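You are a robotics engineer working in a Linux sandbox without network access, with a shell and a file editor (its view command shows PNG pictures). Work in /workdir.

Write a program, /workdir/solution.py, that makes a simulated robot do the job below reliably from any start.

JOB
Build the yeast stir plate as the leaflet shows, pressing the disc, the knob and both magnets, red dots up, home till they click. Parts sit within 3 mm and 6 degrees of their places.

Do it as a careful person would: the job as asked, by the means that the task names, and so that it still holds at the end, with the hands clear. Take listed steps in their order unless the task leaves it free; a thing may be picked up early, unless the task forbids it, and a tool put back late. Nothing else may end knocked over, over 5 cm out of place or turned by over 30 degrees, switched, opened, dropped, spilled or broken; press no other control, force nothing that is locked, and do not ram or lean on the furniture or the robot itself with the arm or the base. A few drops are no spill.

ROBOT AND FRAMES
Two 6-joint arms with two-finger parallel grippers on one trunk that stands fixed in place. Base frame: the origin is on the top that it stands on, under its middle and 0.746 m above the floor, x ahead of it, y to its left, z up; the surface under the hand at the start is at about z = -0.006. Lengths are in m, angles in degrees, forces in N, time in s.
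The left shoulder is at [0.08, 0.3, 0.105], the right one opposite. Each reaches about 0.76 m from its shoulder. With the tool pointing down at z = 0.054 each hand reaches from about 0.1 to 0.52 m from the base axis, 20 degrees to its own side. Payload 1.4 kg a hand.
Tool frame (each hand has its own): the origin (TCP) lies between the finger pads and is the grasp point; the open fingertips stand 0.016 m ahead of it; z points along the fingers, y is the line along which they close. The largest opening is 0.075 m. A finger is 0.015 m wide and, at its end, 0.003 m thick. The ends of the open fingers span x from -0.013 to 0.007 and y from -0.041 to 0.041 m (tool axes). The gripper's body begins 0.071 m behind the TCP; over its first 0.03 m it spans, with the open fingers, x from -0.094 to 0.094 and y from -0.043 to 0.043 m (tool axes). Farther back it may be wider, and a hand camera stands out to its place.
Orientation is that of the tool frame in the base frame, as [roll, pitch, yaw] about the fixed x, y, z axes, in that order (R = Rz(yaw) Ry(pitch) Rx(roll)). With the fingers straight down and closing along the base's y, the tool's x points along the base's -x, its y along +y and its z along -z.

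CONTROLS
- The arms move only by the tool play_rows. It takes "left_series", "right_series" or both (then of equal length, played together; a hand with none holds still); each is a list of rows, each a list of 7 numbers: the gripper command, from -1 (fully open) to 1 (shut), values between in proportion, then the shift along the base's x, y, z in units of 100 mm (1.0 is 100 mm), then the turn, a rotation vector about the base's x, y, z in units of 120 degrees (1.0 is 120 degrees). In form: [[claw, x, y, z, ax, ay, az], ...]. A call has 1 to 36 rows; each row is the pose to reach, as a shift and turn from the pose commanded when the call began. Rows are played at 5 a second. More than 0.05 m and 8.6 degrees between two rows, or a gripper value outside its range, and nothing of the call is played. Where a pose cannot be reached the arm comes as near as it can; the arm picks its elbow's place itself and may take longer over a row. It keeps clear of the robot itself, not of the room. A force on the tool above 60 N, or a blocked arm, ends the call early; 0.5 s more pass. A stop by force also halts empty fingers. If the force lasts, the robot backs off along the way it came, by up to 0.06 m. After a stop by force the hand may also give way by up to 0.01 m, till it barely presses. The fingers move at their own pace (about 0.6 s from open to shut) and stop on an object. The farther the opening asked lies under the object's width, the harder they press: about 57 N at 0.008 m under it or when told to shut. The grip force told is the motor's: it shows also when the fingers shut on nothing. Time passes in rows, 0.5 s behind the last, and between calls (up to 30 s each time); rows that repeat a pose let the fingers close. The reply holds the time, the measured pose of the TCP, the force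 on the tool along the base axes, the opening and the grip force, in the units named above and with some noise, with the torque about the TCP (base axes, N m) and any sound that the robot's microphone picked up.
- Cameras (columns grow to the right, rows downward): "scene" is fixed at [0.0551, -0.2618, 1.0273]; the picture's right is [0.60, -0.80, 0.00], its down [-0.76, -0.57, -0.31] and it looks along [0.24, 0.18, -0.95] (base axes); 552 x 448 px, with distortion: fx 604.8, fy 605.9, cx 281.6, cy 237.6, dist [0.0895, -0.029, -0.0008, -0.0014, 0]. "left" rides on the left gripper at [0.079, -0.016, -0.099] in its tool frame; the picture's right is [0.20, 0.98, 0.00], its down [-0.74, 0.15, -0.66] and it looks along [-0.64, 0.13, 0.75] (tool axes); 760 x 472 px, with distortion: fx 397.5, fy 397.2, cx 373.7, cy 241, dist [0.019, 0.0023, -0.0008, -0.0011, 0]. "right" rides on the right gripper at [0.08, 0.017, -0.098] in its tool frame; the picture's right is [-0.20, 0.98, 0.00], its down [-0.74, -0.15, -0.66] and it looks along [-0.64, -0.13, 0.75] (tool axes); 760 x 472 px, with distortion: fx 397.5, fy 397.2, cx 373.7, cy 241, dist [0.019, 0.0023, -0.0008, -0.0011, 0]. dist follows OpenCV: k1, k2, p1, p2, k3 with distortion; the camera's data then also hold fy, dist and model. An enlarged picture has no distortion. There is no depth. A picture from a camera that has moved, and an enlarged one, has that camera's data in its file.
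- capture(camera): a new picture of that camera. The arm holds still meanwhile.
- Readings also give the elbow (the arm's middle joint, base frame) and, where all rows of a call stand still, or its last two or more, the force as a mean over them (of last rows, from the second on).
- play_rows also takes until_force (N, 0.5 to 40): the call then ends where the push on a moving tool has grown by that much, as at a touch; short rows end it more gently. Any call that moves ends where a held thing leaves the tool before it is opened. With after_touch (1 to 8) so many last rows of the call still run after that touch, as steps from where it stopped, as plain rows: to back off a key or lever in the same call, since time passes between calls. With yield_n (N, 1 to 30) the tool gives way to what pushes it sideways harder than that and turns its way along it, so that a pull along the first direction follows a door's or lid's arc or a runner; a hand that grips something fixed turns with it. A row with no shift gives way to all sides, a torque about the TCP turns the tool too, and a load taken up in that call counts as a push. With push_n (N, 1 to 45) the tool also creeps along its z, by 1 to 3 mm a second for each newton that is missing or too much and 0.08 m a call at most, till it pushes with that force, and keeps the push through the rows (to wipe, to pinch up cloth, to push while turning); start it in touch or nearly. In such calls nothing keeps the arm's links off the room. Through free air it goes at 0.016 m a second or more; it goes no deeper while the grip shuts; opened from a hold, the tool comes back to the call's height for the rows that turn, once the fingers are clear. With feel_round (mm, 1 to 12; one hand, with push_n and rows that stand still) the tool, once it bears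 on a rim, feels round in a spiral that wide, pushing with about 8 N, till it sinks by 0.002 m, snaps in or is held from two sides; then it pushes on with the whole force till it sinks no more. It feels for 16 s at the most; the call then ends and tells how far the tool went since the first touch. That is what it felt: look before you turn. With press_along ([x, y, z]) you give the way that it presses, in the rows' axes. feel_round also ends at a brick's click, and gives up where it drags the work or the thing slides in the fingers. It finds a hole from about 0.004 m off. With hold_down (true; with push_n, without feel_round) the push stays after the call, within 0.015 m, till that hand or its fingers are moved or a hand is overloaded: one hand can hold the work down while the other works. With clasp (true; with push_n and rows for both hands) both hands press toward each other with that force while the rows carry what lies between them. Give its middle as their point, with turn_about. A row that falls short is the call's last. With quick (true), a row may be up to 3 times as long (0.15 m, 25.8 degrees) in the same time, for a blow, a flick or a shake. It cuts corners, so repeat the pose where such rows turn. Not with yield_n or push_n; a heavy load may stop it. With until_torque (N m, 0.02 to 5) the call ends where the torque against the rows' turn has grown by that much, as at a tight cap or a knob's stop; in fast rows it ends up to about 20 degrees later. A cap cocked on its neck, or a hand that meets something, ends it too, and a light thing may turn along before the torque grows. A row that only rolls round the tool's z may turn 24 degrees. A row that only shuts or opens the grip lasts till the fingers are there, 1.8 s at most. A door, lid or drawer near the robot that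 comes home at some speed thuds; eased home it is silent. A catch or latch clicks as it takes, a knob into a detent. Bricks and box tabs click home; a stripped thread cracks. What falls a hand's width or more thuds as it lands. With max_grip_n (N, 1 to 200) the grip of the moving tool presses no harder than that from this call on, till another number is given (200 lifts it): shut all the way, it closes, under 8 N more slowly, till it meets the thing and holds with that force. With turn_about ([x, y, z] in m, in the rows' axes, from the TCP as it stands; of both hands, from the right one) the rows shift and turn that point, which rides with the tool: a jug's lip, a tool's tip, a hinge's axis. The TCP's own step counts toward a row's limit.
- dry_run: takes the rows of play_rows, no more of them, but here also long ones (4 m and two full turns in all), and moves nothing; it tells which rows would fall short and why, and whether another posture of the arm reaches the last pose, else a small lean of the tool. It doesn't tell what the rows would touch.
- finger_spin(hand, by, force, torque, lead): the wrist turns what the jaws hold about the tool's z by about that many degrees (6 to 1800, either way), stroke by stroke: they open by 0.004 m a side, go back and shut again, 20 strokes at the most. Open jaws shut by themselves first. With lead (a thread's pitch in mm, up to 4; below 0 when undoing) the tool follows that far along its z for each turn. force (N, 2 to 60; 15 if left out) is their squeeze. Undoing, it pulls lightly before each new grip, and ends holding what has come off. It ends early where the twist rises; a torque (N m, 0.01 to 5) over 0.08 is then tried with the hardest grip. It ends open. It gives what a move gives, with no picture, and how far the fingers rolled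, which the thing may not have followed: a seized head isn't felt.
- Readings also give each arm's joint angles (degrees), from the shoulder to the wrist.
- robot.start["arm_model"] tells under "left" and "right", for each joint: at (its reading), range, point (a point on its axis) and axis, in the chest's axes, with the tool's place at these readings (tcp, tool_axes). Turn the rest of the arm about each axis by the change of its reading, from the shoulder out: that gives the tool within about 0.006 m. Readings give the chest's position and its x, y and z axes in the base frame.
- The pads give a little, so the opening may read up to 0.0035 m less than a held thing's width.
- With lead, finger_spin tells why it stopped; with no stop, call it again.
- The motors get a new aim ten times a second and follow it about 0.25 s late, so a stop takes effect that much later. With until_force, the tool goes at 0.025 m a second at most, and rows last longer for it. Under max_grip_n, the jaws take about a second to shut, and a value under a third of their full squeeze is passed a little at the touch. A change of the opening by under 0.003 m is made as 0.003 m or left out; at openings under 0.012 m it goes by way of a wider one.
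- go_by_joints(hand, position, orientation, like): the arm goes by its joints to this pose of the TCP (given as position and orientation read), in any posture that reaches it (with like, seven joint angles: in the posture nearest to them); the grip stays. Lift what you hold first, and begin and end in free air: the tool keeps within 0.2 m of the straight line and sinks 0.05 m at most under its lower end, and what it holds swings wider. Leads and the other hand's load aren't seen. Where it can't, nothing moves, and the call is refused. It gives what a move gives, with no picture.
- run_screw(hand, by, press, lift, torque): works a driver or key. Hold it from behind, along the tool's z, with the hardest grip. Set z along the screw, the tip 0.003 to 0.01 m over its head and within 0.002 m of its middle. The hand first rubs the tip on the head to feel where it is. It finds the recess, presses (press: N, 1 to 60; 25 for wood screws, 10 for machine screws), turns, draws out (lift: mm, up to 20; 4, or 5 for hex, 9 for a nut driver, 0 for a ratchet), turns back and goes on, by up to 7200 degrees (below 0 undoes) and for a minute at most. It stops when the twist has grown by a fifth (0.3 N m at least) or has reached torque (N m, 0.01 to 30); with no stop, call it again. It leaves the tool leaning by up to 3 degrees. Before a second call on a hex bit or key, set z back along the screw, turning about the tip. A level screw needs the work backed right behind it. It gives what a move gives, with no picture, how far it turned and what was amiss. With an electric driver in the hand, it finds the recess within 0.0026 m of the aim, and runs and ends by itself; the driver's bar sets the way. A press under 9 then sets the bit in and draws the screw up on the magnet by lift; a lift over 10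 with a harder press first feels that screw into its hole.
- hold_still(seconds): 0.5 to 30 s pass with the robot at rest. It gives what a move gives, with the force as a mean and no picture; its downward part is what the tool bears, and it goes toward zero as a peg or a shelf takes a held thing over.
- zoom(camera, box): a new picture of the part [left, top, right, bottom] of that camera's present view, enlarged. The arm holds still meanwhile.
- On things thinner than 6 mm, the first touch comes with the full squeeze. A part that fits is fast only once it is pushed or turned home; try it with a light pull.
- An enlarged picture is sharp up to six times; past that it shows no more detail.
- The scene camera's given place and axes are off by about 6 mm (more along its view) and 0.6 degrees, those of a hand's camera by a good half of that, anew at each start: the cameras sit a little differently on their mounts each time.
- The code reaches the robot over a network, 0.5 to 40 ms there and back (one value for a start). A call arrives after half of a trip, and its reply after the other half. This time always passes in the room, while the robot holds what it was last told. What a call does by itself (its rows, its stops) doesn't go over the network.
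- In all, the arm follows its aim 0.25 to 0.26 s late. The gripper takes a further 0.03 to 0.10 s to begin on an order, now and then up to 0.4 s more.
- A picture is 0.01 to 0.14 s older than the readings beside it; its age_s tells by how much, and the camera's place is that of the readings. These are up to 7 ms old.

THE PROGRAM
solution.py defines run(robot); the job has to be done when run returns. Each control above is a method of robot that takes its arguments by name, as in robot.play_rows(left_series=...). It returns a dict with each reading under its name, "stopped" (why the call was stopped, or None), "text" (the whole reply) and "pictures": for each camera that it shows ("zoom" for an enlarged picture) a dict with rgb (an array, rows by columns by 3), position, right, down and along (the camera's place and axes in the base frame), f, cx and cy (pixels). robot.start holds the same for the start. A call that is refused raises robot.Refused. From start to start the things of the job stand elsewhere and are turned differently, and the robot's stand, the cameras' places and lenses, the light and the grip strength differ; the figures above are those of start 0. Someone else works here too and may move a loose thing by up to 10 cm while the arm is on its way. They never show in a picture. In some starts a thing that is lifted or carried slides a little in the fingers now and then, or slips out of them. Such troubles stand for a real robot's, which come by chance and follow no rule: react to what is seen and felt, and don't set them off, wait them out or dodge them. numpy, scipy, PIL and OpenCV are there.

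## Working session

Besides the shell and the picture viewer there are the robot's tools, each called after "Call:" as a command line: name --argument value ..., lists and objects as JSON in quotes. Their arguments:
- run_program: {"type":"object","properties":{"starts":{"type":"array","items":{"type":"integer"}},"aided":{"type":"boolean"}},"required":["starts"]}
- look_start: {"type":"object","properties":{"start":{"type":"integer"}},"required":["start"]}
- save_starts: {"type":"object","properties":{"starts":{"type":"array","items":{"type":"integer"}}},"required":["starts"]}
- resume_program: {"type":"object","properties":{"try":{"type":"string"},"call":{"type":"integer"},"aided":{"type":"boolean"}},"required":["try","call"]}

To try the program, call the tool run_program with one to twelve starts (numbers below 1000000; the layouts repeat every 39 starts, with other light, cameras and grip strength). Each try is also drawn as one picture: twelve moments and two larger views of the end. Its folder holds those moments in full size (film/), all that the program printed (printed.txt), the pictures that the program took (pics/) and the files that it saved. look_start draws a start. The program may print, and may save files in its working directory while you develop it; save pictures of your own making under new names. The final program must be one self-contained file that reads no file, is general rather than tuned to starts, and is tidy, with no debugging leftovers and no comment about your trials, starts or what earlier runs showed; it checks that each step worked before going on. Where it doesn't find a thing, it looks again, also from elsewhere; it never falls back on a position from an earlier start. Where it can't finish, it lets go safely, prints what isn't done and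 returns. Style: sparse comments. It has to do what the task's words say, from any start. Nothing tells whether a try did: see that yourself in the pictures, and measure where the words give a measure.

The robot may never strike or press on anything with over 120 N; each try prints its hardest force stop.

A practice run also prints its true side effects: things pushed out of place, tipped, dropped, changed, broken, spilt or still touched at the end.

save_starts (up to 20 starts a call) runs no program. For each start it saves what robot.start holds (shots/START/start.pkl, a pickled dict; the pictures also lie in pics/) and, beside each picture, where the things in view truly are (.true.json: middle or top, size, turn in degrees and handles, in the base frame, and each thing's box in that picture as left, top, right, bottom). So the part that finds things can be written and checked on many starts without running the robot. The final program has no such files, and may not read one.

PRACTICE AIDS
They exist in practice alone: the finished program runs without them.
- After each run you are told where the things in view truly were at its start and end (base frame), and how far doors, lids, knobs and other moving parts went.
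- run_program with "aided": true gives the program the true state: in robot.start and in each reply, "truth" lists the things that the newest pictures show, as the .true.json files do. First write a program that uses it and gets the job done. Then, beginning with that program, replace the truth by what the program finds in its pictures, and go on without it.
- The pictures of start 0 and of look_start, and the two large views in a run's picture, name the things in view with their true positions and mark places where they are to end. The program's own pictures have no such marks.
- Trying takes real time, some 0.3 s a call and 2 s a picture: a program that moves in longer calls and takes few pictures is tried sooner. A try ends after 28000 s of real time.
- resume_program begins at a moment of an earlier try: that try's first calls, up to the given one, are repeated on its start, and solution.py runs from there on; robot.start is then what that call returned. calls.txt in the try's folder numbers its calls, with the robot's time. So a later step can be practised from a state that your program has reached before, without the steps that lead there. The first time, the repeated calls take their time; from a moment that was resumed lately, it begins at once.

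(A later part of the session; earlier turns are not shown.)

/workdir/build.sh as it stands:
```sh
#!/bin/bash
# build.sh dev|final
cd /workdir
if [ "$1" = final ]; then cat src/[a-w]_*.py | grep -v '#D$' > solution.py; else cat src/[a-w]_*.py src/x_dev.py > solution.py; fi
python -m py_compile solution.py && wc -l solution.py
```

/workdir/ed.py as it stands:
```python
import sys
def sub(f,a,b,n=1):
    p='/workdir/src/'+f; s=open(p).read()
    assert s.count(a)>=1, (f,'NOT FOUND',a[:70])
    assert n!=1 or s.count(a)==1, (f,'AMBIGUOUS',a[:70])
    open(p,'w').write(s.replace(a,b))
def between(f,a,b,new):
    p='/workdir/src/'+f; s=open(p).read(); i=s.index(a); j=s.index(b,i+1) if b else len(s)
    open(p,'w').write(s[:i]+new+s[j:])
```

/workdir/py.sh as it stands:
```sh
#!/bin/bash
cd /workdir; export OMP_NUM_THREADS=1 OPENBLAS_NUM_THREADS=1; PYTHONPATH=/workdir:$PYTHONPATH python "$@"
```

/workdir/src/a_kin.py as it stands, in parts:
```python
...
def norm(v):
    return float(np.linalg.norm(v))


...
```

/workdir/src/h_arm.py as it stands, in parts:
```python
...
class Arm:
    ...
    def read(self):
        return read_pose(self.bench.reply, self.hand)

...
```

```bash
cd /workdir && cat src/m_handle.py src/n_job.py
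```

```text
# ---------------------------------------------------------------- handling

class Handler:
    """Takes things, sets them down and puts them in, guided by the hand's camera."""

    def __init__(self, bench, plan, lookout):
        self.bench, self.world, self.plan, self.lookout = bench, bench.world, plan, lookout

    def level(self, thing, T):
        """The pose of a thing of the table with the place and heading of T."""
        flat = T @ inv(resized(thing.rest, self.world.scale))
        return flat_pose(*flat[:3, 3], yaw_of(flat)) @ resized(thing.rest, self.world.scale)

    def pick(self, thing, move):
        arm, grip, root, rest = move.arm, move.grip, thing.root, thing.rest
        planned = target = thing.T @ grip.G
        arm.travel(above(target, HOVER), grip.wide + 12 * MM)
        for height in (18 * MM, 0):
            seen = self.level(root, self.lookout.check(arm, root))
            target = seen @ inv(root.T) @ thing.T @ grip.G
            shift, turn = gap(planned, target)
            dbg("  pick", thing.kind, shift / MM, turn / DEG)  #D
            if thing.rest is not rest or norm(shift) > 12 * MM or norm(turn) > 20 * DEG:
                raise Replan(f"the {thing.kind} has moved")
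            if height:
                arm.set_opening(grip.wide)
            arm.settle(above(target, height), 0.5 * MM + height / 6)
        held, thing.lost_at = inv(arm.T) @ target @ inv(grip.G), thing.middle()
        arm.set_opening(0)
        dbg("  width", arm.width / MM, grip.width / MM, gap(arm.T, target)[0] / MM)  #D
        if not arm.grips(grip.width):
            arm.set_opening(grip.wide)
            raise Setback(f"the {thing.kind} is not in the fingers")
        thing.ride(arm, squared(held, grip))
        arm.load, arm.grip, arm.misses = thing, grip, 0
        self.watch_load(arm, lifted=False)
        arm.rise(20 * MM, 5 * MM)
        arm.rise(HOVER - 20 * MM)
        arm.check_load()

    def watch_load(self, arm, view=None, lifted=True):
        """Measures how the held thing sits in the fingers. Once lifted, it can only have slid down or swung."""
        thing, tool, scale = arm.load, arm.T, self.world.scale
        view = view or self.bench.close_up(arm, thing.corners())
        about_pad = inv(tool @ pose(PAD)) @ thing.T
        shape = Shape(1).joined([(self.bench.body(thing), pose(about_pad[:3, :3].T @ about_pad[:3, 3] / scale))])
        guess = pose(apply(tool, PAD), thing.T[:3, :3])
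        axes = np.column_stack([np.cross(tool[:3, 1], EZ), tool[:3, 1], EZ])
        square = tool @ squared(thing.offset, arm.grip) @ inv(thing.T) @ guess
        shifts, turns, steps = ([0.4, 0.4, 1], [0.7, 2.5, 2], (0 * EZ, -2.5 * EZ, -5 * EZ)) if lifted \
            else ([1.5, 0.7, 1], [0.7, 1, 2], (0 * EY, EY, -EY))
        stiffness, blockers = leeway(np.array(shifts), np.array(turns), axes=axes), self.bench.blockers(view, thing)
        fits = [(fit_shape([view], shape, shifted(square, axes @ step * MM), scale, stiffness, blockers, reaches),
                 -0.1 * (step[2] < 0)) for step in steps for reaches in ((2.5, 1.2, 0.6), (1, 0.6))]
        fits.append((fit_shape([view], shape, guess, scale, 16 * stiffness, blockers, (1.2, 0.6)), 0.02 * lifted))
        fit = max(fits, key=lambda pair: pair[0].score + pair[1])[0]
        dbg_held(view, thing, shape, fit, guess, axes, blockers)  #D
        if fit.score > 0.5:
            thing.offset = inv(tool) @ fit.T @ inv(guess) @ thing.T

    def release(self, arm):
        """Opens the fingers as far as there is room, and draws them off."""
        obstacles, arm.load = self.bench.obstacles(without=[arm.load]), None
        openings = np.minimum(arm.grip.width + np.array([18, 14, 10, 6]) * MM, OPEN)
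        opening = next((wide for wide in openings if arm.room(arm.joints, wide, obstacles) > 0), openings[-1])
        arm.relax(2 * MM)
        for _ in range(2):
            if arm.width < opening - 2 * MM:
                arm.set_opening(opening)
        before = arm.T  #D
        arm.rise(15 * MM, 6 * MM)
        dbg("  released", (opening - arm.grip.width) / MM, (arm.width - opening) / MM, gap(before, arm.T)[0] @ before[:3, :3] / MM)  #D
        arm.rise(HOVER - 15 * MM)

    def let_go(self, arm):
        """Lowers what is held onto whatever is under it."""
        self.lower(arm, shifted(arm.T, (self.world.table - arm.load.corners()[:, 2].min()) * EZ), 4 * MM)
        arm.load.lose()
        self.release(arm)

    def put_down(self, arm, T, rest):
        thing = arm.load
        arm.travel(shifted(T @ inv(thing.offset), 30 * MM * EZ))
        self.watch_load(arm)
        target = T @ inv(thing.offset)
        arm.settle(shifted(target, 6 * MM * EZ), 2 * MM)
        self.lower(arm, shifted(target, -3 * MM * EZ), 4 * MM)
        arm.check_load()
        thing.stand(thing.T, rest, 3, 5)
        thing.lost_at = thing.middle()
        self.release(arm)
        self.lookout.check(arm, thing)

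    def drag(self, thing, move):
        arm = move.arm
        arm.travel(shifted(thing.T @ move.grip.G, 25 * MM * EZ), OPEN)
        planned, seen = thing.T, self.level(thing, self.lookout.check(arm, thing))
        if norm(gap(planned, seen)[0]) > 20 * MM:
            raise Replan(f"the {thing.kind} has moved")
        target = shifted(planned @ move.grip.G, gap(planned, seen)[0])
        arm.set_opening(0)
        arm.settle(shifted(target, 10 * MM * EZ), 1.5 * MM)
        self.lower(arm, target, 4 * MM, mouth=-np.inf)
        start = arm.T
        shift, turn = gap(arm.read, shifted(arm.aim, -4 * MM * arm.stretch ** 2 * EZ))
        aims = [arm.aim_for(T) for T in [start] * 2 + stepped(start, shifted(start, move.goal), 4 * MM, DEG)]
        for first in range(0, len(aims), 3):
            shift[2] += 0.7 * max(target[2, 3] - arm.T[2, 3], 0)
            if arm.play([pose(aim[:3, 3] + shift, rot(turn) @ aim[:3, :3]) for aim in aims[first:first + 3]]):
                break
            dbg("    drag", gap(target, arm.T)[0] / MM, shift / MM, arm.force)  #D
        dbg("  dragged", gap(start, arm.T)[0] / MM, arm.force)  #D
        thing.stand(shifted(seen, gap(start, arm.T)[0]), thing.rest, 8, 15)
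        arm.relax()
        arm.rise(HOVER)
        arm.set_opening(OPEN)
        self.lookout.check(arm, thing)

    def line_up(self, arm, base, base_pose, seat, height):
        """Brings the held part that high over its seat on the base; returns the base's pose as seen from there."""
        bench, part = self.bench, arm.load
        for _ in range(4):
            arm.settle(shifted(base_pose @ seat @ inv(part.offset), height * EZ), 0.45 * MM)
            arm.check_load()
            view = bench.close_up(arm, np.vstack([part.corners(), part.corners(base_pose @ seat)]),
                                  (60 if part.kind == "top" else 20) * MM)
            self.watch_load(arm, view)
            blockers = bench.blockers(view, base)
            fit = fit_shape([view], bench.body(base), base_pose, self.world.scale,
                            leeway(np.array([1, 1, 0.5]), 0.3), blockers, (3, 1.5, 0.7))
            dbg_fit(bench, view, base, fit, blockers, gap(base_pose @ seat, fit.T @ seat)[0] / MM)  #D
            if fit.score > 0.45:
                base_pose = fit.T
            elif not arm.misses:
                raise Setback(f"the {base.kind} is not clearly seen")
            shift, turn = gap(part.T, base_pose @ seat)
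            dbg("  line", shift / MM, turn / DEG)  #D
            dbg_truth(bench, part.kind, False)  #D
            if norm(shift[:2]) < 0.7 * MM and norm(turn) < 1.2 * DEG:
                break
        return base_pose

    def lower(self, arm, target, firmly=6 * MM, mouth=np.inf):
        """Lowers the tool till it bears on something, with most care above the mouth; returns the way left."""
        held_up, target = 0.0, pose(target[:3, 3], arm.T[:3, :3])
        while held_up < firmly * arm.stretch and arm.T[2, 3] > target[2, 3] - 3 * MM * arm.stretch:
            (shift, turn), before = gap(arm.T, target), arm.T[2, 3]
            step, gain = (1.2 * MM, 0.7) if -shift[2] > mouth else (2 * MM, 0.4 * (held_up < 3 * MM))
            arm.nudge(gain * shift * [1, 1, 0] - step * EZ, gain * turn)
            held_up = max(held_up + 0.9 * step - (before - arm.T[2, 3]), 0)
            dbg("    low", gap(target, arm.T)[0] / MM, held_up / MM, arm.force)  #D
        dbg("  lowered", gap(target, arm.T)[0] / MM, arm.force)  #D
        return arm.T[2, 3] - target[2, 3]

    def feel_round(self, arm, target, depth, lightly):
        """Rubs the part round, wider and then harder, till it sinks to that height over its seat."""
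        centre, radius = arm.aim, 2 * MM
        for deeper in np.array([0, 0, 0, 0] if lightly else [0, 0, 0, 0, 0, 6, 6]) * MM:
            centre, visited = shifted(centre, -deeper * EZ), []
            for quarter in np.split(np.linspace(0, 2 * np.pi, 16), 4):
                arm.play([shifted(centre, radius * np.array([np.cos(a), np.sin(a), 0])) for a in quarter])
                visited.append(gap(target, arm.T)[0])
                dbg("    feel", visited[-1] / MM, arm.force)  #D
                if visited[-1][2] < depth:
                    arm.nudge(gap(arm.aim, centre)[0] / 2)
                    return True
            centre = shifted(centre, -np.mean(visited, axis=0) * [1, 1, 0])
            radius += 1.3 * MM * (np.ptp(visited, axis=0)[:2].max() < 4.5 * MM)
        return False

    def press(self, arm, target, force, clicks):
        """Presses straight down, with that force at the most, till there are more clicks."""
        start = arm.T
        for _ in range(round(force / 2)):
            drift = gap(start, arm.T)[0][:2]
            gave_way = arm.T[2, 3] < target[2, 3] - (3 + force / 4) * MM * arm.stretch or norm(drift) > 12 * MM
            if self.bench.clicks > clicks or arm.force[2] > force or gave_way:
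                break
            if arm.bear_on(np.append(np.clip(0.2 * arm.force[:2] - 100 * drift, -1, 1), -2.5)):
                break
            dbg("    press", gap(target, arm.T)[0] / MM, arm.force, gap(arm.read, arm.aim)[0] / MM, gap(arm.read, arm.aim)[1] / DEG)  #D

    def insert(self, arm, parent, goal, entry, force):
        """Sets the held part into its place on the parent and presses it with that force."""
        bench, part, base = self.bench, arm.load, parent.root
        seat, entry = inv(base.T) @ parent.T @ resized(goal, self.world.scale), entry * MM * self.world.scale
        planned = base.T @ seat
        hover = shifted(planned @ inv(part.offset), (entry + 30 * MM) * EZ)
        if part is bench.top:  # held aside at first, it leaves half of the case in sight
            asides = [shifted(hover, side * MM * base.T[:3, 1] - 10 * MM * EZ) for side in (55, -55, 30, -30, 0)]
            hover = min(asides, key=lambda T: effort(arm, T, arm.width, bench.obstacles(), 0) > 2)
        arm.travel(hover)
        self.watch_load(arm)
        base_pose, clicks = self.lookout.check(arm, base), bench.clicks
        if norm(gap(planned, base_pose @ seat)[0]) > 15 * MM or norm(gap(planned, base_pose @ seat)[1]) > 10 * DEG:
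            raise Replan(f"the {base.kind} has moved")
        mouth = entry - 3.3 * MM
        inside, swings = min(mouth, 8 * MM), part is bench.board  # pushed hard on one end, it turns in the fingers
        for along in (0, 1.8, -1.8, 3.4, -3.4) if swings else (0, 0, 0):
            aimed = seat @ pose(along * MM * EX)
            base_pose = self.line_up(arm, base, base_pose, aimed, entry + 3 * MM)
            target = shifted(arm.T, gap(part.T, base_pose @ aimed)[0])
            left = self.lower(arm, target, mouth=mouth)
            if left > inside and bench.clicks == clicks and self.feel_round(arm, target, left - 2 * MM, swings):
                left = self.lower(arm, pose([*arm.T[:2, 3], target[2, 3]]))
            if left < inside or bench.clicks > clicks:
                break
            arm.relax()
        else:
            raise Setback(f"the {part.kind} does not go in")
        self.press(arm, target, force, clicks)
        part.ride(parent, goal)
        self.release(arm)
        part.clicked = bench.clicks > clicks

    def push_home(self, part, move):
        """Presses a part that sits in its seat with the shut fingertips."""
        arm, clicks = move.arm, self.bench.clicks
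        arm.travel(shifted(part.T @ move.grip.G, HOVER * EZ), 0)
        target = self.lookout.check(arm, part.root) @ inv(part.root.T) @ part.T @ move.grip.G
        arm.settle(shifted(target, 4 * MM * EZ))
        self.lower(arm, target)
        self.press(arm, target, 48 if SEATS[part.kind].clicks else 12, clicks)
        arm.relax()
        arm.rise(HOVER)
        part.clicked = self.bench.clicks > clicks

    def inspect(self, arm, part):
        """Measures how far the part stands out of its seat; None if it isn't seen there."""
        bench, scale = self.bench, self.world.scale
        arm.set_opening(max(arm.width, 45 * MM))
        home = self.lookout.check(arm, bench.case) @ inv(bench.case.T) @ part.T
        view = bench.close_up(arm, part.corners(home), 12 * MM)
        blockers = bench.blockers(view, part)
        dbg_dump(part.kind, view, home, scale, blockers)  #D
        play = 3.5 * DEG * (part is bench.board)
        starts = [shifted(home, h * MM * EZ) for h in (0, 4, 8)]
        starts += [home @ spin(lean, EX) for lean in (-play, play) if play]
        fits = [fit_shape([view], part.shape, T, scale, leeway(np.array([0.5, 0.5, 3]), np.array([1, 1, 3])), blockers,
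                          (2.5, 1.2, 0.7)) for T in starts]
        fit = max(fits, key=lambda f: f.score + 0.1 * (f is fits[0]))
        shift, turn = gap(home, fit.T)
        dbg("  SEATED", part.kind, shift / MM, turn / DEG, part.clicked)  #D
        dbg_truth(bench, part.kind, False)  #D
        if not bench.convincing(view, part, fit, blockers, 0.1):
            return None
        if part is bench.fan or part is bench.disc:
            part.offset = part.offset @ flat_pose(*(shift @ home[:3, :3])[:2] / scale, 0, turn[2])
        return max(shift[2], norm(shift[:2])) + max(norm(turn[:2]) - play, 0) * np.ptp(part.shape.corners[:, 0]) / 2


# ------------------------------------------------------------------ the job

class Job:
    def __init__(self, robot):
        self.bench = bench = Bench(robot)
        self.plan, self.lookout = Planner(bench), Lookout(bench)
        self.handler = Handler(bench, self.plan, self.lookout)
        self.steps = [bench.board, bench.fan, bench.disc, *bench.magnets, bench.top, bench.knob]
        self.trouble = None

    def carry(self, thing, move, rest):
        if not move:
            return self.drag(thing)
        dbg("CARRY", thing.kind, move.arm.hand, move.cost, move.goal[:3, 3])  #D
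        if not thing.holder:
            self.handler.pick(thing, move)
        if thing is self.bench.board:
            return self.unload(move.arm)
        return self.handler.put_down(move.arm, move.goal, rest)

    def drag(self, thing):
        move = thing in self.steps and not thing.carrier and not thing.astray and self.plan.dragging(thing)
        if not move:
            if thing.astray and not thing.holder:
                thing.lose()
            raise Setback(f"no grip reaches the {thing.kind}")
        dbg("DRAG", thing.kind, move.arm.hand, move.cost, move.goal)  #D
        self.handler.drag(thing, move)

    def put_in(self, part, move):
        dbg("FIT", part.kind, move.arm.hand, move.cost, -np.arcsin(move.grip.G[2, 0]) / DEG)  #D
        seat = SEATS[part.kind]
        if not part.holder:
            self.handler.pick(part, move)
        self.handler.insert(move.arm, self.plan.parent(part), move.goal, seat.entry, 27 if seat.clicks else 6)
        self.finish(part, move.arm)

    def finish(self, part, arm):
        """Checks a part in its seat, and presses it home if need be."""
        for pressed in range(3):
            proud = self.handler.inspect(arm, part)
            for side in (1, -1):
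                if proud is None and not part.clicked:
                    proud = self.handler.inspect(self.lookout.face(part, unit(side * part.T[:3, 1] + EZ / 3)), part)
            if proud is None and not part.clicked:
                part.lose()
                raise Setback(f"the {part.kind} is not in its seat")
            sight_will_do = pressed == 2 or not SEATS[part.kind].clicks
            part.fitted = part.clicked or sight_will_do and proud < (2.2 + 0.7 * pressed) * MM
            if part.fitted:
                return
            move = pressed < 2 and self.plan.pressing(part)
            if not move:
                raise Setback(f"the {part.kind} does not go home")
            self.handler.push_home(part, move)
            arm = move.arm

    def unload(self, arm):
        bench, thing = self.bench, arm.load
        if thing is bench.board:
            self.lookout.find(bench.block)
            self.handler.insert(arm, bench.block, IN_BLOCK, 11, 0)
        else:
            self.carry(thing, self.plan.setting_down(thing), LYING if thing.rest is LYING else UPRIGHT)

    def advance(self, part):
        """Takes one step toward having the part in its seat."""
        plan, case = self.plan, self.bench.case
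        for arm in self.bench.arms:
            if arm.load not in (None, part):
                self.unload(arm)
        self.lookout.find(case)
        if part.carrier is plan.parent(part):
            return self.finish(part, self.lookout.face(part, EZ))
        if part.holder:
            move = part.rest is UPRIGHT and part.holder.misses < 2 and plan.going_on(part)
            return self.put_in(part, move) if move else self.unload(part.holder)
        self.lookout.find(part)
        if part.kind == "magnet" and not part.end_seen:
            self.lookout.find_dot(part)
        if part.astray:
            return self.carry(part, plan.righting(part), UPRIGHT)
        move, endings = plan.direct(part)
        if not endings or part.kind == "board" and (not move or plan.case_cost(case.T) > 2):
            self.carry(case, plan.shifting_case(part), UPRIGHT)
        elif part.rest is LYING:
            self.carry(part, *plan.raising(part, endings))
        elif move:
            self.put_in(part, move)
        else:
            self.carry(part, plan.handing_over(part, endings), UPRIGHT)

    def recover(self):
        """Eases the arms, and looks where everything is now."""
        for arm in self.bench.arms:
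            arm.misses += 1
            with suppress(Setback):
                arm.relax()
            if arm.load and not arm.grips(arm.grip.width):
                thing, arm.load = arm.load, None
                thing.lose()
                with suppress(Setback):
                    self.lookout.find(thing)
        self.lookout.survey()

    def attempt(self, step, *arguments):
        """Takes a step; False if it met with a setback."""
        try:
            step(*arguments)
        except Replan as change:
            dbg("REPLAN", change)  #D
            self.trouble = change
        except Exception as trouble:
            dbg("SETBACK", trouble if isinstance(trouble, Setback) else "Error " + traceback.format_exc())  #D
            self.trouble = trouble
            with suppress(Exception):
                self.recover()
            return False
        return True

    def next_part(self):
        left = [part for part in self.steps if not part.fitted]
        alike = [part for part in left if part.kind == left[0].kind]
        return min(alike, key=lambda part: part.setbacks // 2, default=None)

    def build(self):
        self.attempt(self.lookout.take_stock)
        for arm in self.bench.arms:
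            self.attempt(self.lookout.calibrate, arm)
        while (part := self.next_part()) and part.tries < 30 and part.setbacks < 9:
            self.plan.jitter = 0.15 * max(part.tries - 3, 0) + 0.3 * part.setbacks
            part.tries += 1
            part.setbacks += not self.attempt(self.advance, part)

    def withdraw(self):
        for arm, way in itertools.product(self.bench.arms, (self.unload, self.unload, self.handler.let_go)):
            if arm.load:
                self.attempt(way, arm)
        self.attempt(self.lookout.survey)
        dbg_truth(self.bench)  #D

    def work(self):
        if self.attempt(self.lookout.orient):
            self.build()
            self.withdraw()
        left = [part.kind for part in self.steps if not part.fitted]
        silent = [part.kind for part in self.steps if SEATS[part.kind].clicks and not part.clicked]
        if left:
            print(f"Not done: {', '.join(left)} still to be put in ({self.trouble}).")
        elif silent:
            print(f"All parts are seen in their seats, but no click was heard from: {', '.join(silent)}.")
        else:
            print("The stir plate is built.")


def run(robot):
    Job(robot).work()
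```

```bash
cd /workdir && cat src/l_look.py src/d_fit.py src/x_dev.py
```

```text
# ----------------------------------------------------------- looking round

class Lookout:
    """Moves the arms so that the cameras see what is needed."""

    def __init__(self, bench):
        self.bench, self.world = bench, bench.world

    def orient(self):
        """Finds the leaflet, which tells where the wall is and what white looks like."""
        bench, pictures = self.bench, self.bench.robot.start["pictures"]
        bench.learn_leaflet(bench.view("scene", pictures["scene"]))
        for arm in bench.arms:
            bench.learn_mount(arm, bench.view(arm.hand, pictures[arm.hand]))
        first_views = [bench.view(hand, pictures[hand]) for hand in HANDS]
        for fold, inward in ((TUCKED, 0), (DRAWN_IN, 30), (PEEKING, 5), (PEEKING, -25), (DRAWN_IN, -40)):
            for arm, side in zip(bench.arms, (-1, 1)):
                arm.slide(chain(arm.hand, [arm.joints[0] + side * inward * DEG, *fold[1:]])[0], 35 * MM)
            for source in bench.lenses:
                if source == "scene" or bench.leaflet_score < LEAFLET_SURE:
                    bench.learn_leaflet(bench.overview(source))
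            if bench.leaflet_score > LEAFLET_SURE:
                break
        if not bench.leaflet:
            raise Setback("the leaflet is not to be found")
        for view in first_views:
            bench.learn_colours(view)

    def take_stock(self):
        bench = self.bench
        self.clear_view()
        view = bench.mosaic()
        bench.learn_stand(view)
        bench.learn_leaflet(bench.overview("scene"))
        bench.register(view)
        bench.learn_leaflet(bench.overview("scene"))

    def survey(self):
        self.clear_view()
        self.bench.register(self.bench.mosaic())

    def clear_view(self):
        for arm in self.bench.arms:
            arm.park()

    def vantage(self, arms, point, distance, cost):
        """The best move that has a camera look at the point; cost prices the direction of view."""
        obstacles, moves = self.bench.obstacles(), []
        for arm, yaw, tilt in itertools.product(arms, range(0, 360, 15), (-15, 0, 15, 30)):
            mount, R = self.world.mount(arm.hand), pointing_down(yaw * DEG, tilt * DEG)
            ray = R @ mount[:3, :3] @ unit([0, -0.27, 1])
            for span in distance * np.array([1, 1.3, 1.7]):
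                T = pose(point - span * ray - R @ mount[:3, 3], R)
                if T[2, 3] > self.world.table + 75 * MM:
                    moves.append(Move(cost(ray) + span / distance, arm, None, T))
        return cheapest(moves, lambda move: effort(move.arm, move.goal, OPEN, obstacles, 0) + 3 * float(
            move.arm.room(solve_joints(move.arm.hand, move.goal, stretch=True), OPEN, obstacles) < 15 * MM))

    def go(self, move):
        if move:
            move.arm.travel(move.goal, OPEN)
        return move

    def look_from(self, arm, point, distance, side, slope):
        """Aims a camera at the point, so many degrees aside from the arm's own bearing and off the vertical."""
        outward = rot(EZ * side * DEG) @ unit((point - ARM_BASE[arm.hand]) * [1, 1, 0])
        wanted = np.sin(slope * DEG) * outward - np.cos(slope * DEG) * EZ
        return self.go(self.vantage([arm], point, distance, lambda ray: 5 * angle_between(ray, wanted)))

    def calibrate(self, arm):
        """Looks at the larger things from several sides, which shows the errors of the arm's joints."""
        bench, base = self.bench, ARM_BASE[arm.hand]
        for k, (side, slope) in enumerate(((0, 25), (-70, 30), (70, 20), (15, 50))):
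            marks = [thing.middle() for thing in (bench.case, bench.top, bench.fan, bench.block) if not thing.missing]
            marks.sort(key=lambda point: abs(norm(point - base) - 0.35))
            point = marks[k % len(marks[:2])] if marks else np.array([0.35, base[1] / 2, 0])
            if self.look_from(arm, point, 0.3, side, slope):
                bench.register(bench.overview(arm.hand))
        arm.set_opening(25 * MM)
        bench.learn_mount(arm, bench.close_up(arm, apply(arm.T, finger_shape(arm.width).corners)))

    def seek_fallen(self, thing, place):
        """Looks from three sides at a place where the thing may lie anyhow."""
        point = np.append(place[:2], self.world.table + 32 * MM)
        arm = min(self.bench.arms, key=lambda arm: abs(norm(point - ARM_BASE[arm.hand]) - 0.35) + bool(arm.load))
        size = np.ptp(thing.shape.corners, axis=0).max()
        views = [self.bench.close_up(arm, point[None], 45 * MM + size / 2)
                 for side, slope in ((0, 12), (-90, 25), (90, 25))
                 if self.look_from(arm, point, 0.2 + size / 2, side + 20 * thing.setbacks, slope)]
        if len(views) > 1:
            self.bench.discover_fallen(views, thing, point)

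    def glance(self, arm, inward, tilt):
        q = np.radians([-inward if arm.hand == "left" else inward, -9, 14, 85 - tilt, 0, 0])
        arm.other.park()
        if not arm.load and arm.room(q, OPEN, self.bench.obstacles(arm)) > 5 * MM:
            arm.travel(chain(arm.hand, q)[0], OPEN)
            self.bench.register(self.bench.overview(arm.hand))

    def peer(self, point):
        free = [arm for arm in self.bench.arms if not arm.load]
        move = self.go(self.vantage(free, point, 0.28, lambda ray: 3 * ray[2]))
        if move:
            self.bench.register(self.bench.overview(move.arm.hand))

    def find(self, thing):
        """Searches in one way after another till the thing is found."""
        thing = thing.root
        last_seen = [thing.middle()] if thing.on_table else []
        searches = [self.survey] + [partial(self.glance, arm, *way) for arm in self.bench.arms
                                    for way in ((-20, 20), (15, 25), (50, 25), (60, 0), (20, -5), (-25, -5))]
        searches += [partial(self.peer, base * [1, 1, 0] + 0.16 * rot(EZ * bearing * DEG) @ EX)
                     for base in ARM_BASE.values() for bearing in (-60, 0, 60)]
        if thing.kind != "magnet":
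            searches += [partial(self.seek_fallen, thing, place) for place in thing.hunches + last_seen]
            if thing.lost_at is not None:
                searches.insert(0, partial(self.seek_fallen, thing, thing.lost_at))
        for search in searches:
            if thing.missing:
                search()
        if thing.missing:
            self.bench.no_magnets.clear()
            raise Setback(f"the {thing.kind} is not to be found")

    def check(self, arm, thing):
        """The pose of a thing of the table as this arm's camera shows it from where it is."""
        bench = self.bench
        for border in (15 * MM, 40 * MM):
            corners = apply(thing.T, bench.body(thing).corners * self.world.scale)
            T = bench.confirm(bench.close_up(arm, corners, border), thing)
            if T is not None:
                return T
        doubtful = thing.kind == "magnet" and not thing.end_seen
        if doubtful:
            bench.no_magnets.append(thing.middle())
        thing.missing = True
        bench.register(bench.overview(arm.hand))
        raise (Setback if thing.missing and not doubtful else Replan)(f"the {thing.kind} is not where it was")

    def face(self, thing, normal):
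        """Looks at one side of a thing."""
        point = thing.middle()
        screens = [hull_planes(other.corners(), 5 * MM) for other in self.bench.others(thing.root)]
        move = self.go(self.vantage(self.bench.arms, point, 0.2, lambda ray: 4 * max(ray @ normal, -0.65)
                                    + 9 * hidden(screens, point[None] - 0.01 * ray, point - 0.2 * ray)[0]))
        if not move:
            raise Setback(f"no camera gets a look at the {thing.kind}")
        self.check(move.arm, thing.root)
        return move.arm

    def find_dot(self, magnet):
        """Makes sure by one of its ends that this is a magnet, and which way it lies."""
        place, end = magnet.middle(), magnet.T[:3, 2]
        for normal in (end, -end):
            self.face(magnet, normal if abs(end[2]) < 0.5 else magnet.T[:3, 2] + EZ)
            if magnet.end_seen or magnet.rest is HEADLONG:
                return
        self.bench.no_magnets.append(place)
        magnet.lose()
        raise Replan("no red dot is to be seen")


# ------------------------------------------------------------ edge fitting

def tones(view):
    """The picture on a scale that evens out dark and bright edges, and the size of its grain there."""
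    if view.tones is None:
        view.tones = cv2.GaussianBlur(cv2.LUT(view.rgb, np.log(np.arange(25, 281, dtype=np.float32))), (0, 0), 0.6)
        slope = np.linalg.norm(view.tones[::4, 2:] - view.tones[::4, :-2], axis=2) / 2
        view.grain = max(float(np.median(slope)), 0.004)
    return view.tones, view.grain


def visible_edges(view, shape, T, scale, blockers=(), margin=2):
    """Edge samples in sight: places and tangents in the base frame, weights and indices."""
    eye = view.T[:3, 3]
    points, tangents, weights, seen = shape.seen_from(apply(inv(T), eye) / scale)
    points, tangents = apply(T, points * scale), tangents @ T[:3, :3].T
    seen &= view.inside(view.project(points), margin) & ((points - eye) @ view.T[:3, 2] > 0.02)
    seen[seen] = ~hidden(list(blockers), points[seen], eye)
    return points[seen], tangents[seen], weights[seen], np.flatnonzero(seen)


def edge_frames(view, points, tangents):
    uv = view.project(points)
    along = unit(view.project(points + 0.1 * MM * tangents) - uv)
    return uv, along, along[:, ::-1] * [-1, 1]


def edges_across(view, uv, along, across, reach, keep=5):
    """Offsets (px) and strengths (0 to 1) of the clearest edges on a short line across each sample."""
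    image, grain = tones(view)
    t = np.arange(-reach - 2, reach + 3)
    grid = uv[:, None, None] + t[:, None] * across[:, None, None] \
        + np.arange(-3, 3.1, 1.5)[:, None, None] * along[:, None, None]
    strip = cv2.remap(image, grid.reshape(len(uv), -1, 2).astype(np.float32), None, cv2.INTER_LINEAR,
                      borderMode=cv2.BORDER_REPLICATE).reshape(len(uv), 5, len(t), 3)
    profile = strip.mean(1)
    slope = np.linalg.norm(profile[:, 2:] - profile[:, :-2], axis=2) / 2
    slant = np.linalg.norm(strip[:, 3:].mean(1) - strip[:, :2].mean(1), axis=2)[:, 2:-2] / 4.5
    before, here, after = slope[:, :-2], slope[:, 1:-1], slope[:, 2:]
    peak = (here > before) & (here >= after) & (slant < 0.5 * here)
    offsets = t[2:-2] + 0.5 * (after - before) / np.maximum(2 * here - before - after, 1e-9) * peak
    excess = np.maximum(here / grain - 0.8, 0) * peak
    strength = excess / (excess + 1.5) * np.sqrt(np.minimum(3 * here / (here.max(1, keepdims=True) + 1e-9), 1))
    best = np.argsort(-strength, axis=1)[:, :keep]
    return np.take_along_axis(offsets, best, 1), np.take_along_axis(strength, best, 1)


def nudged(T, scale, step):
    return pose(T[:3, 3] + step[:3], rot(step[3:6]) @ T[:3, :3]), scale * (1 + step[6])


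def leeway(shift, turn, size=1e-5, axes=np.eye(3)):
    """Stiffness of a guess that may be off by so many mm and degrees along the axes, and by a share in size."""
    K = np.zeros((7, 7))
    K[:3, :3] = axes @ np.diag((np.ones(3) * shift * MM) ** -2.0) @ axes.T
    K[3:6, 3:6] = axes @ np.diag((np.ones(3) * turn * DEG) ** -2.0) @ axes.T
    K[6, 6] = size ** -2.0
    return K


class Fit:
    """Pose and size of a shape, the share and the number of its edges found, and how sure each unknown is."""

    def __init__(self, T, scale, score=0.0, count=0.0, information=None):
        self.T, self.scale, self.score, self.count = T, scale, score, count
        self.information = np.zeros((7, 7)) if information is None else information


def edge_equations(view, shape, T, scale, blockers, reach):
    points, tangents, weights, _ = visible_edges(view, shape, T, scale, blockers)
    if len(points) < 4:
        return None
    per_mm = view.focal[0] * MM / np.median(np.linalg.norm(points - view.T[:3, 3], axis=1))
    reach_px = int(np.clip(reach * per_mm, 3, 40))
    uv, along, across = edge_frames(view, points, tangents)
    offsets, strengths = edges_across(view, uv, along, across, reach_px)
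    pull = np.stack([((view.project(points + 1e-5 * e) - uv) * across).sum(1) / 1e-5 for e in np.eye(3)], 1)
    arm = points - T[:3, 3]
    J = np.column_stack([pull, np.cross(arm, pull), (arm * pull).sum(1)])
    noise = np.full(len(uv), np.hypot(0.55, 0.16 * per_mm))
    return J, offsets, strengths, weights, noise, np.full(len(uv), reach_px)


def fit_shape(views, shape, T, scale, stiffness, blockers=(), reaches=(3, 1.5, 1), anchor=None):
    """Moves a shape till its edges lie on those of the pictures; the anchor pose holds it with that stiffness."""
    anchor, scale0, result = T if anchor is None else anchor, scale, Fit(T, scale)
    for reach in reaches:
        equations = [e for e in (edge_equations(v, shape, T, scale, blockers, reach) for v in views) if e]
        if not equations:
            return Fit(T, scale)
        J, offsets, strengths, weights, noise, reach_px = map(np.concatenate, zip(*equations))
        drift = np.concatenate([*gap(anchor, T), [scale / scale0 - 1]])
        step = np.zeros(7)
        for shrink in np.geomspace(0.5, 0.15, 8):
            sigma = np.maximum(shrink * reach_px, noise)
            misfit = offsets - (J @ step)[:, None]
            belief = strengths * np.exp(-0.5 * (misfit / sigma[:, None]) ** 2)
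            total = belief.sum(1)
            aim = (belief * offsets).sum(1) / (total + 1e-9)
            trust = weights * total / (total + 0.25) / (2 * sigma) ** 2
            information = J.T @ (J * trust[:, None])
            step = np.linalg.solve(information + stiffness, J.T @ (trust * aim) - stiffness @ drift)
        misfit = (offsets - (J @ step)[:, None]) / (1.5 * noise[:, None])
        found = (np.minimum(2 * strengths, 1) * np.exp(-0.5 * misfit ** 2)).max(1) @ weights
        T, scale = nudged(T, scale, step)
        result = Fit(T, scale, found / weights.sum(), found, information)
    return result


def edge_maps(image, shrink):
    """For eight directions, how clearly an edge runs so near each pixel of the shrunk picture."""
    image = cv2.resize(image, None, fx=1 / shrink, fy=1 / shrink, interpolation=cv2.INTER_AREA)
    gx, gy = cv2.Scharr(image, -1, 1, 0) / 32, cv2.Scharr(image, -1, 0, 1) / 32
    xx, yy, xy = (gx * gx).sum(2), (gy * gy).sum(2), (gx * gy).sum(2)
    slope, heading = np.sqrt(xx + yy), np.arctan2(2 * xy, xx - yy) / 2
    excess = np.maximum(slope / max(np.median(slope), 0.006) - 1.2, 0)
    clear = excess / (excess + 2.5) * (slope / (cv2.dilate(slope, np.ones((3, 3))) + 1e-9))
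    layers = [cv2.dilate(clear * np.cos(heading - k * np.pi / 8) ** 12, np.ones((3, 3))) for k in range(8)]
    maps = np.stack([cv2.GaussianBlur(layer, (0, 0), 0.8) for layer in layers])
    maps -= 0.5 * maps.mean(0)
    maps[:, [0, -1]] = maps[:, :, [0, -1]] = 0.1
    return maps


def search_shape(view, shape, poses, scale, shifts, grid, blockers=(), best=4):
    """The best of the poses, each tried at all the shifts; grid is their spacing in m."""
    per_m = view.focal[0] / norm(poses[0][:3, 3] - view.T[:3, 3])
    shrink = max(round(grid * per_m) / 2, 1)
    uv = view.project(np.vstack([apply(T, shape.corners * scale) for T in poses]))
    uv, border = np.clip(uv, 0, view.size), 1.5 * per_m * np.abs(shifts).max() + 12 * shrink
    low, high = np.clip([uv.min(0) - border, uv.max(0) + border], 0, view.size).astype(int)
    maps, found = edge_maps(tones(view)[0][low[1]:high[1], low[0]:high[0]], shrink), []
    for T in poses:
        points, tangents, weights, _ = visible_edges(view, shape, T, scale, blockers, margin=-30)
        if len(points) < 12:
            continue
        pick, extent = np.linspace(0, len(points) - 1, min(len(points), 170)).astype(int), np.sqrt(weights.sum())
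        points, tangents, weights = points[pick], tangents[pick], weights[pick]
        across = edge_frames(view, points, tangents)[2]
        heading = np.round(np.arctan2(across[:, 1], across[:, 0]) * 8 / np.pi).astype(int) % 8
        local = apply(inv(view.T), points) + (shifts @ view.T[:3, :3])[:, None]
        uv = np.clip((view.pixels(local.astype(np.float32)) - low + 0.5) / shrink, 0, np.array(maps.shape[:0:-1]) - 1)
        scores = maps[heading, uv[..., 1].astype(int), uv[..., 0].astype(int)] @ weights / weights.sum()
        for _ in range(min(best, 4)):
            k = scores.argmax()
            found.append((scores[k] * extent, shifted(T, shifts[k])))
            scores[np.linalg.norm(shifts - shifts[k], axis=1) < 1.6 * grid] = -1
    found.sort(key=lambda entry: -entry[0])
    return [T for _, T in found[:best]]


def level_shifts(radius, grid, heights=(0.0,)):
    g = np.arange(-np.ceil(radius / grid), np.ceil(radius / grid) + 1) * grid
    shifts = np.stack(np.meshgrid(g, g, heights), -1).reshape(-1, 3)
    return shifts[np.linalg.norm(shifts[:, :2], axis=1) <= radius + grid / 2]


import os, pickle, traceback
np.set_printoptions(precision=2, suppress=True, linewidth=200)
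DBG = {"out": None, "n": 0, "truth": None, "clock": 0, "calls": 0, "pics": 0, "save": True}
SHORTN = {'stir plate case': 'case', 'speed board': 'board', 'fan': 'fan', 'stir plate top': 'top', 'magnet disc': 'disc', 'magnet': 'magnet', 'speed knob': 'knob', 'slotted block': 'block'}
def dbg(*a):
    if DBG["out"] is None: DBG["out"] = open("out.txt", "w")
    print("%d|%.0f" % (DBG["calls"], DBG["clock"]), *[round(float(x), 3) if isinstance(x, (float, np.floating)) else x for x in a], file=DBG["out"], flush=True)
def dbg_reply(r):
    if "clock" not in r:
        if "heard" in r["text"]: dbg("  TEXT in picture", r["text"])
        return
    DBG["clock"] = r["clock"]
    x = [l[:260] for l in r['text'].split('\n') if not l.startswith(('left_', 'right_', 'left joints', 'right joints', 'chest', 'clock', 'stops so far', 'hardest'))]
    if x: dbg("  TEXT", x)
def dbg_draw(view, name, points, corners, size=420):
    if not DBG["save"]: return ""
    im = (255 * (view.rgb[..., ::-1] / 255.) ** 0.65).astype(np.uint8)
    uv = np.clip(view.project(corners), 0, view.size)
    c = (uv.min(0) + uv.max(0)) / 2; h = max(np.ptp(uv, axis=0).max() * 0.6, 10); k = size / (2 * h)
    im = cv2.warpAffine(im, np.array([[k, 0, -k * (c[0] - h)], [0, k, -k * (c[1] - h)]]), (size, size))
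    for u in (view.project(points) - c + h) * k:
        cv2.circle(im, (int(u[0] * 16), int(u[1] * 16)), 10, (0, 255, 0), -1, cv2.LINE_AA, 4)
    DBG["n"] += 1
    cv2.imwrite("f%03d_%s.jpg" % (DBG["n"], name), im)
    return "f%03d" % DBG["n"]
def dbg_fit(bench, view, thing, fit, blockers, *more):
    shape = bench.body(thing)
    n = dbg_draw(view, thing.kind, visible_edges(view, shape, fit.T, fit.scale, blockers)[0], apply(fit.T, shape.corners * fit.scale))
    dbg("  fit", n, thing.kind, "%.2f n%d" % (fit.score, fit.count), *more)
def dbg_held(view, thing, shape, fit, guess, axes, blockers):
    n = dbg_draw(view, "held", visible_edges(view, shape, fit.T, fit.scale, blockers)[0], apply(fit.T, shape.corners * fit.scale))
    d, w = gap(guess, fit.T)
    dbg("  held", n, thing.kind, "%.2f n%d" % (fit.score, fit.count), d @ axes / MM, w @ axes / DEG)
def dbg_magnet(bench, view, middle, scores, k, T, ray):
    m = apply(T, EZ * bench.world.scale * MAGNET_HEIGHT / 2)
    T = shifted(T, view.T[:3, 3] + ray * norm(m - view.T[:3, 3]) - m)
    n = dbg_draw(view, "magnet", apply(T, SHAPES["magnet"].corners * bench.world.scale), middle + box_corners(-1, 1, -1, 1, 0, 0) * 0.02, 260)
    dbg("  magnet", n, middle[:2], "k", k, "%.2f rival %.2f lying %.2f up %.2f" % (scores[k], scores[(k + 18) % 36], scores[:36].max(), scores[36]))
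def dbg_dump(kind, view, T, scale, blockers):
    pickle.dump((kind, {k: getattr(view, k) for k in ("rgb", "size", "focal", "centre", "dist", "T")}, T, scale, blockers), open("d%03d_%s.pkl" % (DBG["n"], kind), "wb"))
def true_T(t, sc):
    T = flat_pose(*t['centre'][:2], t['foot_top_z'][0], t['yaw'] * DEG)
    return T @ pose((0, 25 * MM * sc, 0)) if 'case' in t['name'] else T
def dbg_state(bench):
    o = []
    for t in bench.things:
        if not t.on_table: o.append(t.kind + ":-"); continue
        c = [x for x in DBG["truth"] or [] if SHORTN.get(x["name"]) == t.kind]
        if not c: o.append(t.kind + "?" * t.missing + "@%d,%d" % tuple(t.middle()[:2] / MM)); continue
        x = min(c, key=lambda x: norm(x["centre"] - t.middle()))
        per = {"fan": 90, "top": 90, "disc": 180, "block": 180, "knob": 1e-9}.get(t.kind, 360)
        o.append("%s%s(%.0f,%.0f,%.0f)" % (t.kind, "?" * t.missing, *(t.middle() - x["centre"])[:2] / MM, wrap(yaw_of(t.T) / DEG - x["yaw"], per)))
    dbg("  state s=%.3f z=%.1f" % (bench.world.scale, bench.world.table / MM), *o)
def dbg_truth(bench, kind=None, fresh=True):
    if not DBG["truth"]: return
    if fresh: bench.robot.hold_still(seconds=0.5); pickle.dump((bench.world.__dict__, DBG["truth"]), open("world.pkl", "wb"))
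    c = [x for x in DBG["truth"] if "case" in x["name"]]
    if not c: return
    C = true_T(c[0], bench.world.scale); o = []
    for x in DBG["truth"]:
        k = SHORTN.get(x["name"]); p = apply(inv(C), x["centre"]) / bench.world.scale
        if k and k != "case" and (kind == k or kind is None) and norm(p[:2]) < 0.12:
            o.append("%s(%.1f,%.1f z%.1f yaw%.0f tilt%d)" % (k, *p[:2] / MM, (x["foot_top_z"][0] - C[2, 3]) / MM / bench.world.scale, wrap(x["yaw"] - c[0]["yaw"], 360), x["tilt"]))
    dbg("  TRUTH", *o)
class Spy:
    def __init__(s, r):
        s.r = r; s.start = r.start; s.Refused = r.Refused; DBG["truth"] = r.start.get("truth")
    def __getattr__(s, name):
        def call(**kw):
            out = getattr(s.r, name)(**kw); DBG["calls"] += 1
            if out.get("truth"): DBG["truth"] = out["truth"]
            return out
        return call
import contextlib
@contextlib.contextmanager
def suppress(kind):
    try: yield
    except kind as e: dbg("SETBACK (suppressed)", e if isinstance(e, Setback) else "Error " + traceback.format_exc())
if "run" in globals():
    _run = run
    def run(robot):
        t = time.process_time()
        try: _run(Spy(robot))
        except Exception:
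            dbg("Error", traceback.format_exc())
        dbg("END cpu", time.process_time() - t)
```

```bash
cd /workdir && ls runs | tail -30 | tr '\n' ' '; cat > tmp/lu.py <<'E'
import glob,re,sys
import numpy as np
rows=[]
for f in sorted(glob.glob('runs/04[0-6]*/**/out.txt',recursive=True)):
    L=open(f).read().split('\n'); part=None
    for i,l in enumerate(L):
        m=re.search(r' FIT (\w+)',l)
        if m: part=m.group(1)
        if '  line ' in l:
            m=re.search(r'fit f\d+ (\w+) ([\d.]+) n(\d+) \[(.*)\]',L[i-1])
            if m: rows.append((part,float(m.group(2)),int(m.group(3)),np.linalg.norm([float(x) for x in m.group(4).split()][:2]),f))
for p in ('board','fan','disc','magnet','top','knob'):
    r=[x for x in rows if x[0]==p]
    s=np.array([x[1] for x in r]); n=np.array([x[2] for x in r]); d=np.array([x[3] for x in r])
    print(p,len(r),np.percentile(s,[0,2,10,50]).round(2),np.percentile(n,[0,2,10,50]),np.percentile(d,[50,90,98,100]).round(2))
    for x in r:
        if x[1]<0.56: print('   ',x)
E
python tmp/lu.py
```

```text
045_start159 045_start160 045_start161 045_start162 045_start163 045_start164 045_start165 045_start166 045_start167 045_start168 046_start169 046_start170 046_start171 046_start172 046_start173 046_start20 046_start21 046_start22 046_start23 046_start24 046_start25 046_start26 048_start161 048_start18 048_start23 048_start25 048_start45 048_start47 048_start61 048_start62 board 232 [0.67 0.7  0.73 0.78] [120.  130.  147.  207.5] [0.54 1.12 1.63 1.89]
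fan 111 [0.67 0.68 0.73 0.81] [135.  137.4 166.  213. ] [0.52 1.21 1.49 1.92]
disc 118 [0.57 0.64 0.7  0.77] [235.  239.  252.7 301.5] [0.59 1.2  1.61 1.94]
magnet 234 [0.58 0.62 0.7  0.79] [184.   222.94 257.   327.  ] [0.56 1.09 1.56 2.69]
top 118 [0.4  0.41 0.71 0.82] [38.   40.34 53.4  78.  ] [0.61 1.21 1.73 2.08]
    ('top', 0.5, 50, np.float64(0.161245154965971), 'runs/043_start124/out.txt')
    ('top', 0.45, 57, np.float64(1.7010584939971933), 'runs/043_start91/out.txt')
    ('top', 0.46, 45, np.float64(1.0538500842150178), 'runs/046_start171/out.txt')
    ('top', 0.46, 46, np.float64(1.0733592129385203), 'runs/046_start171/out.txt')
    ('top', 0.44, 42, np.float64(0.29614185789921693), 'runs/046_start171/out.txt')
    ('top', 0.4, 38, np.float64(0.4903060268852505), 'runs/046_start171/out.txt')
    ('top', 0.45, 45, np.float64(0.24186773244895649), 'runs/046_start171/out.txt')
    ('top', 0.41, 41, np.float64(0.8845903006477066), 'runs/046_start171/out.txt')
    ('top', 0.42, 40, np.float64(1.6936646657470302), 'runs/046_start171/out.txt')
    ('top', 0.4, 39, np.float64(1.140175425099138), 'runs/046_start171/out.txt')
knob 96 [0.72 0.74 0.79 0.94] [48.  52.8 56.  68. ] [0.48 1.13 1.31 1.79]
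```

```bash
cd /workdir && cat > tmp/e1.py <<'E'
from ed import *
sub('m_handle.py','''            if fit.score > 0.45:
                base_pose = fit.T
            elif not arm.misses:''','''            if fit.score > 0.55:
                base_pose = fit.T
            elif fit.score < 0.4 and not arm.misses:''')
E
./py.sh tmp/e1.py && ./build.sh dev
```

```text
2846 solution.py
```

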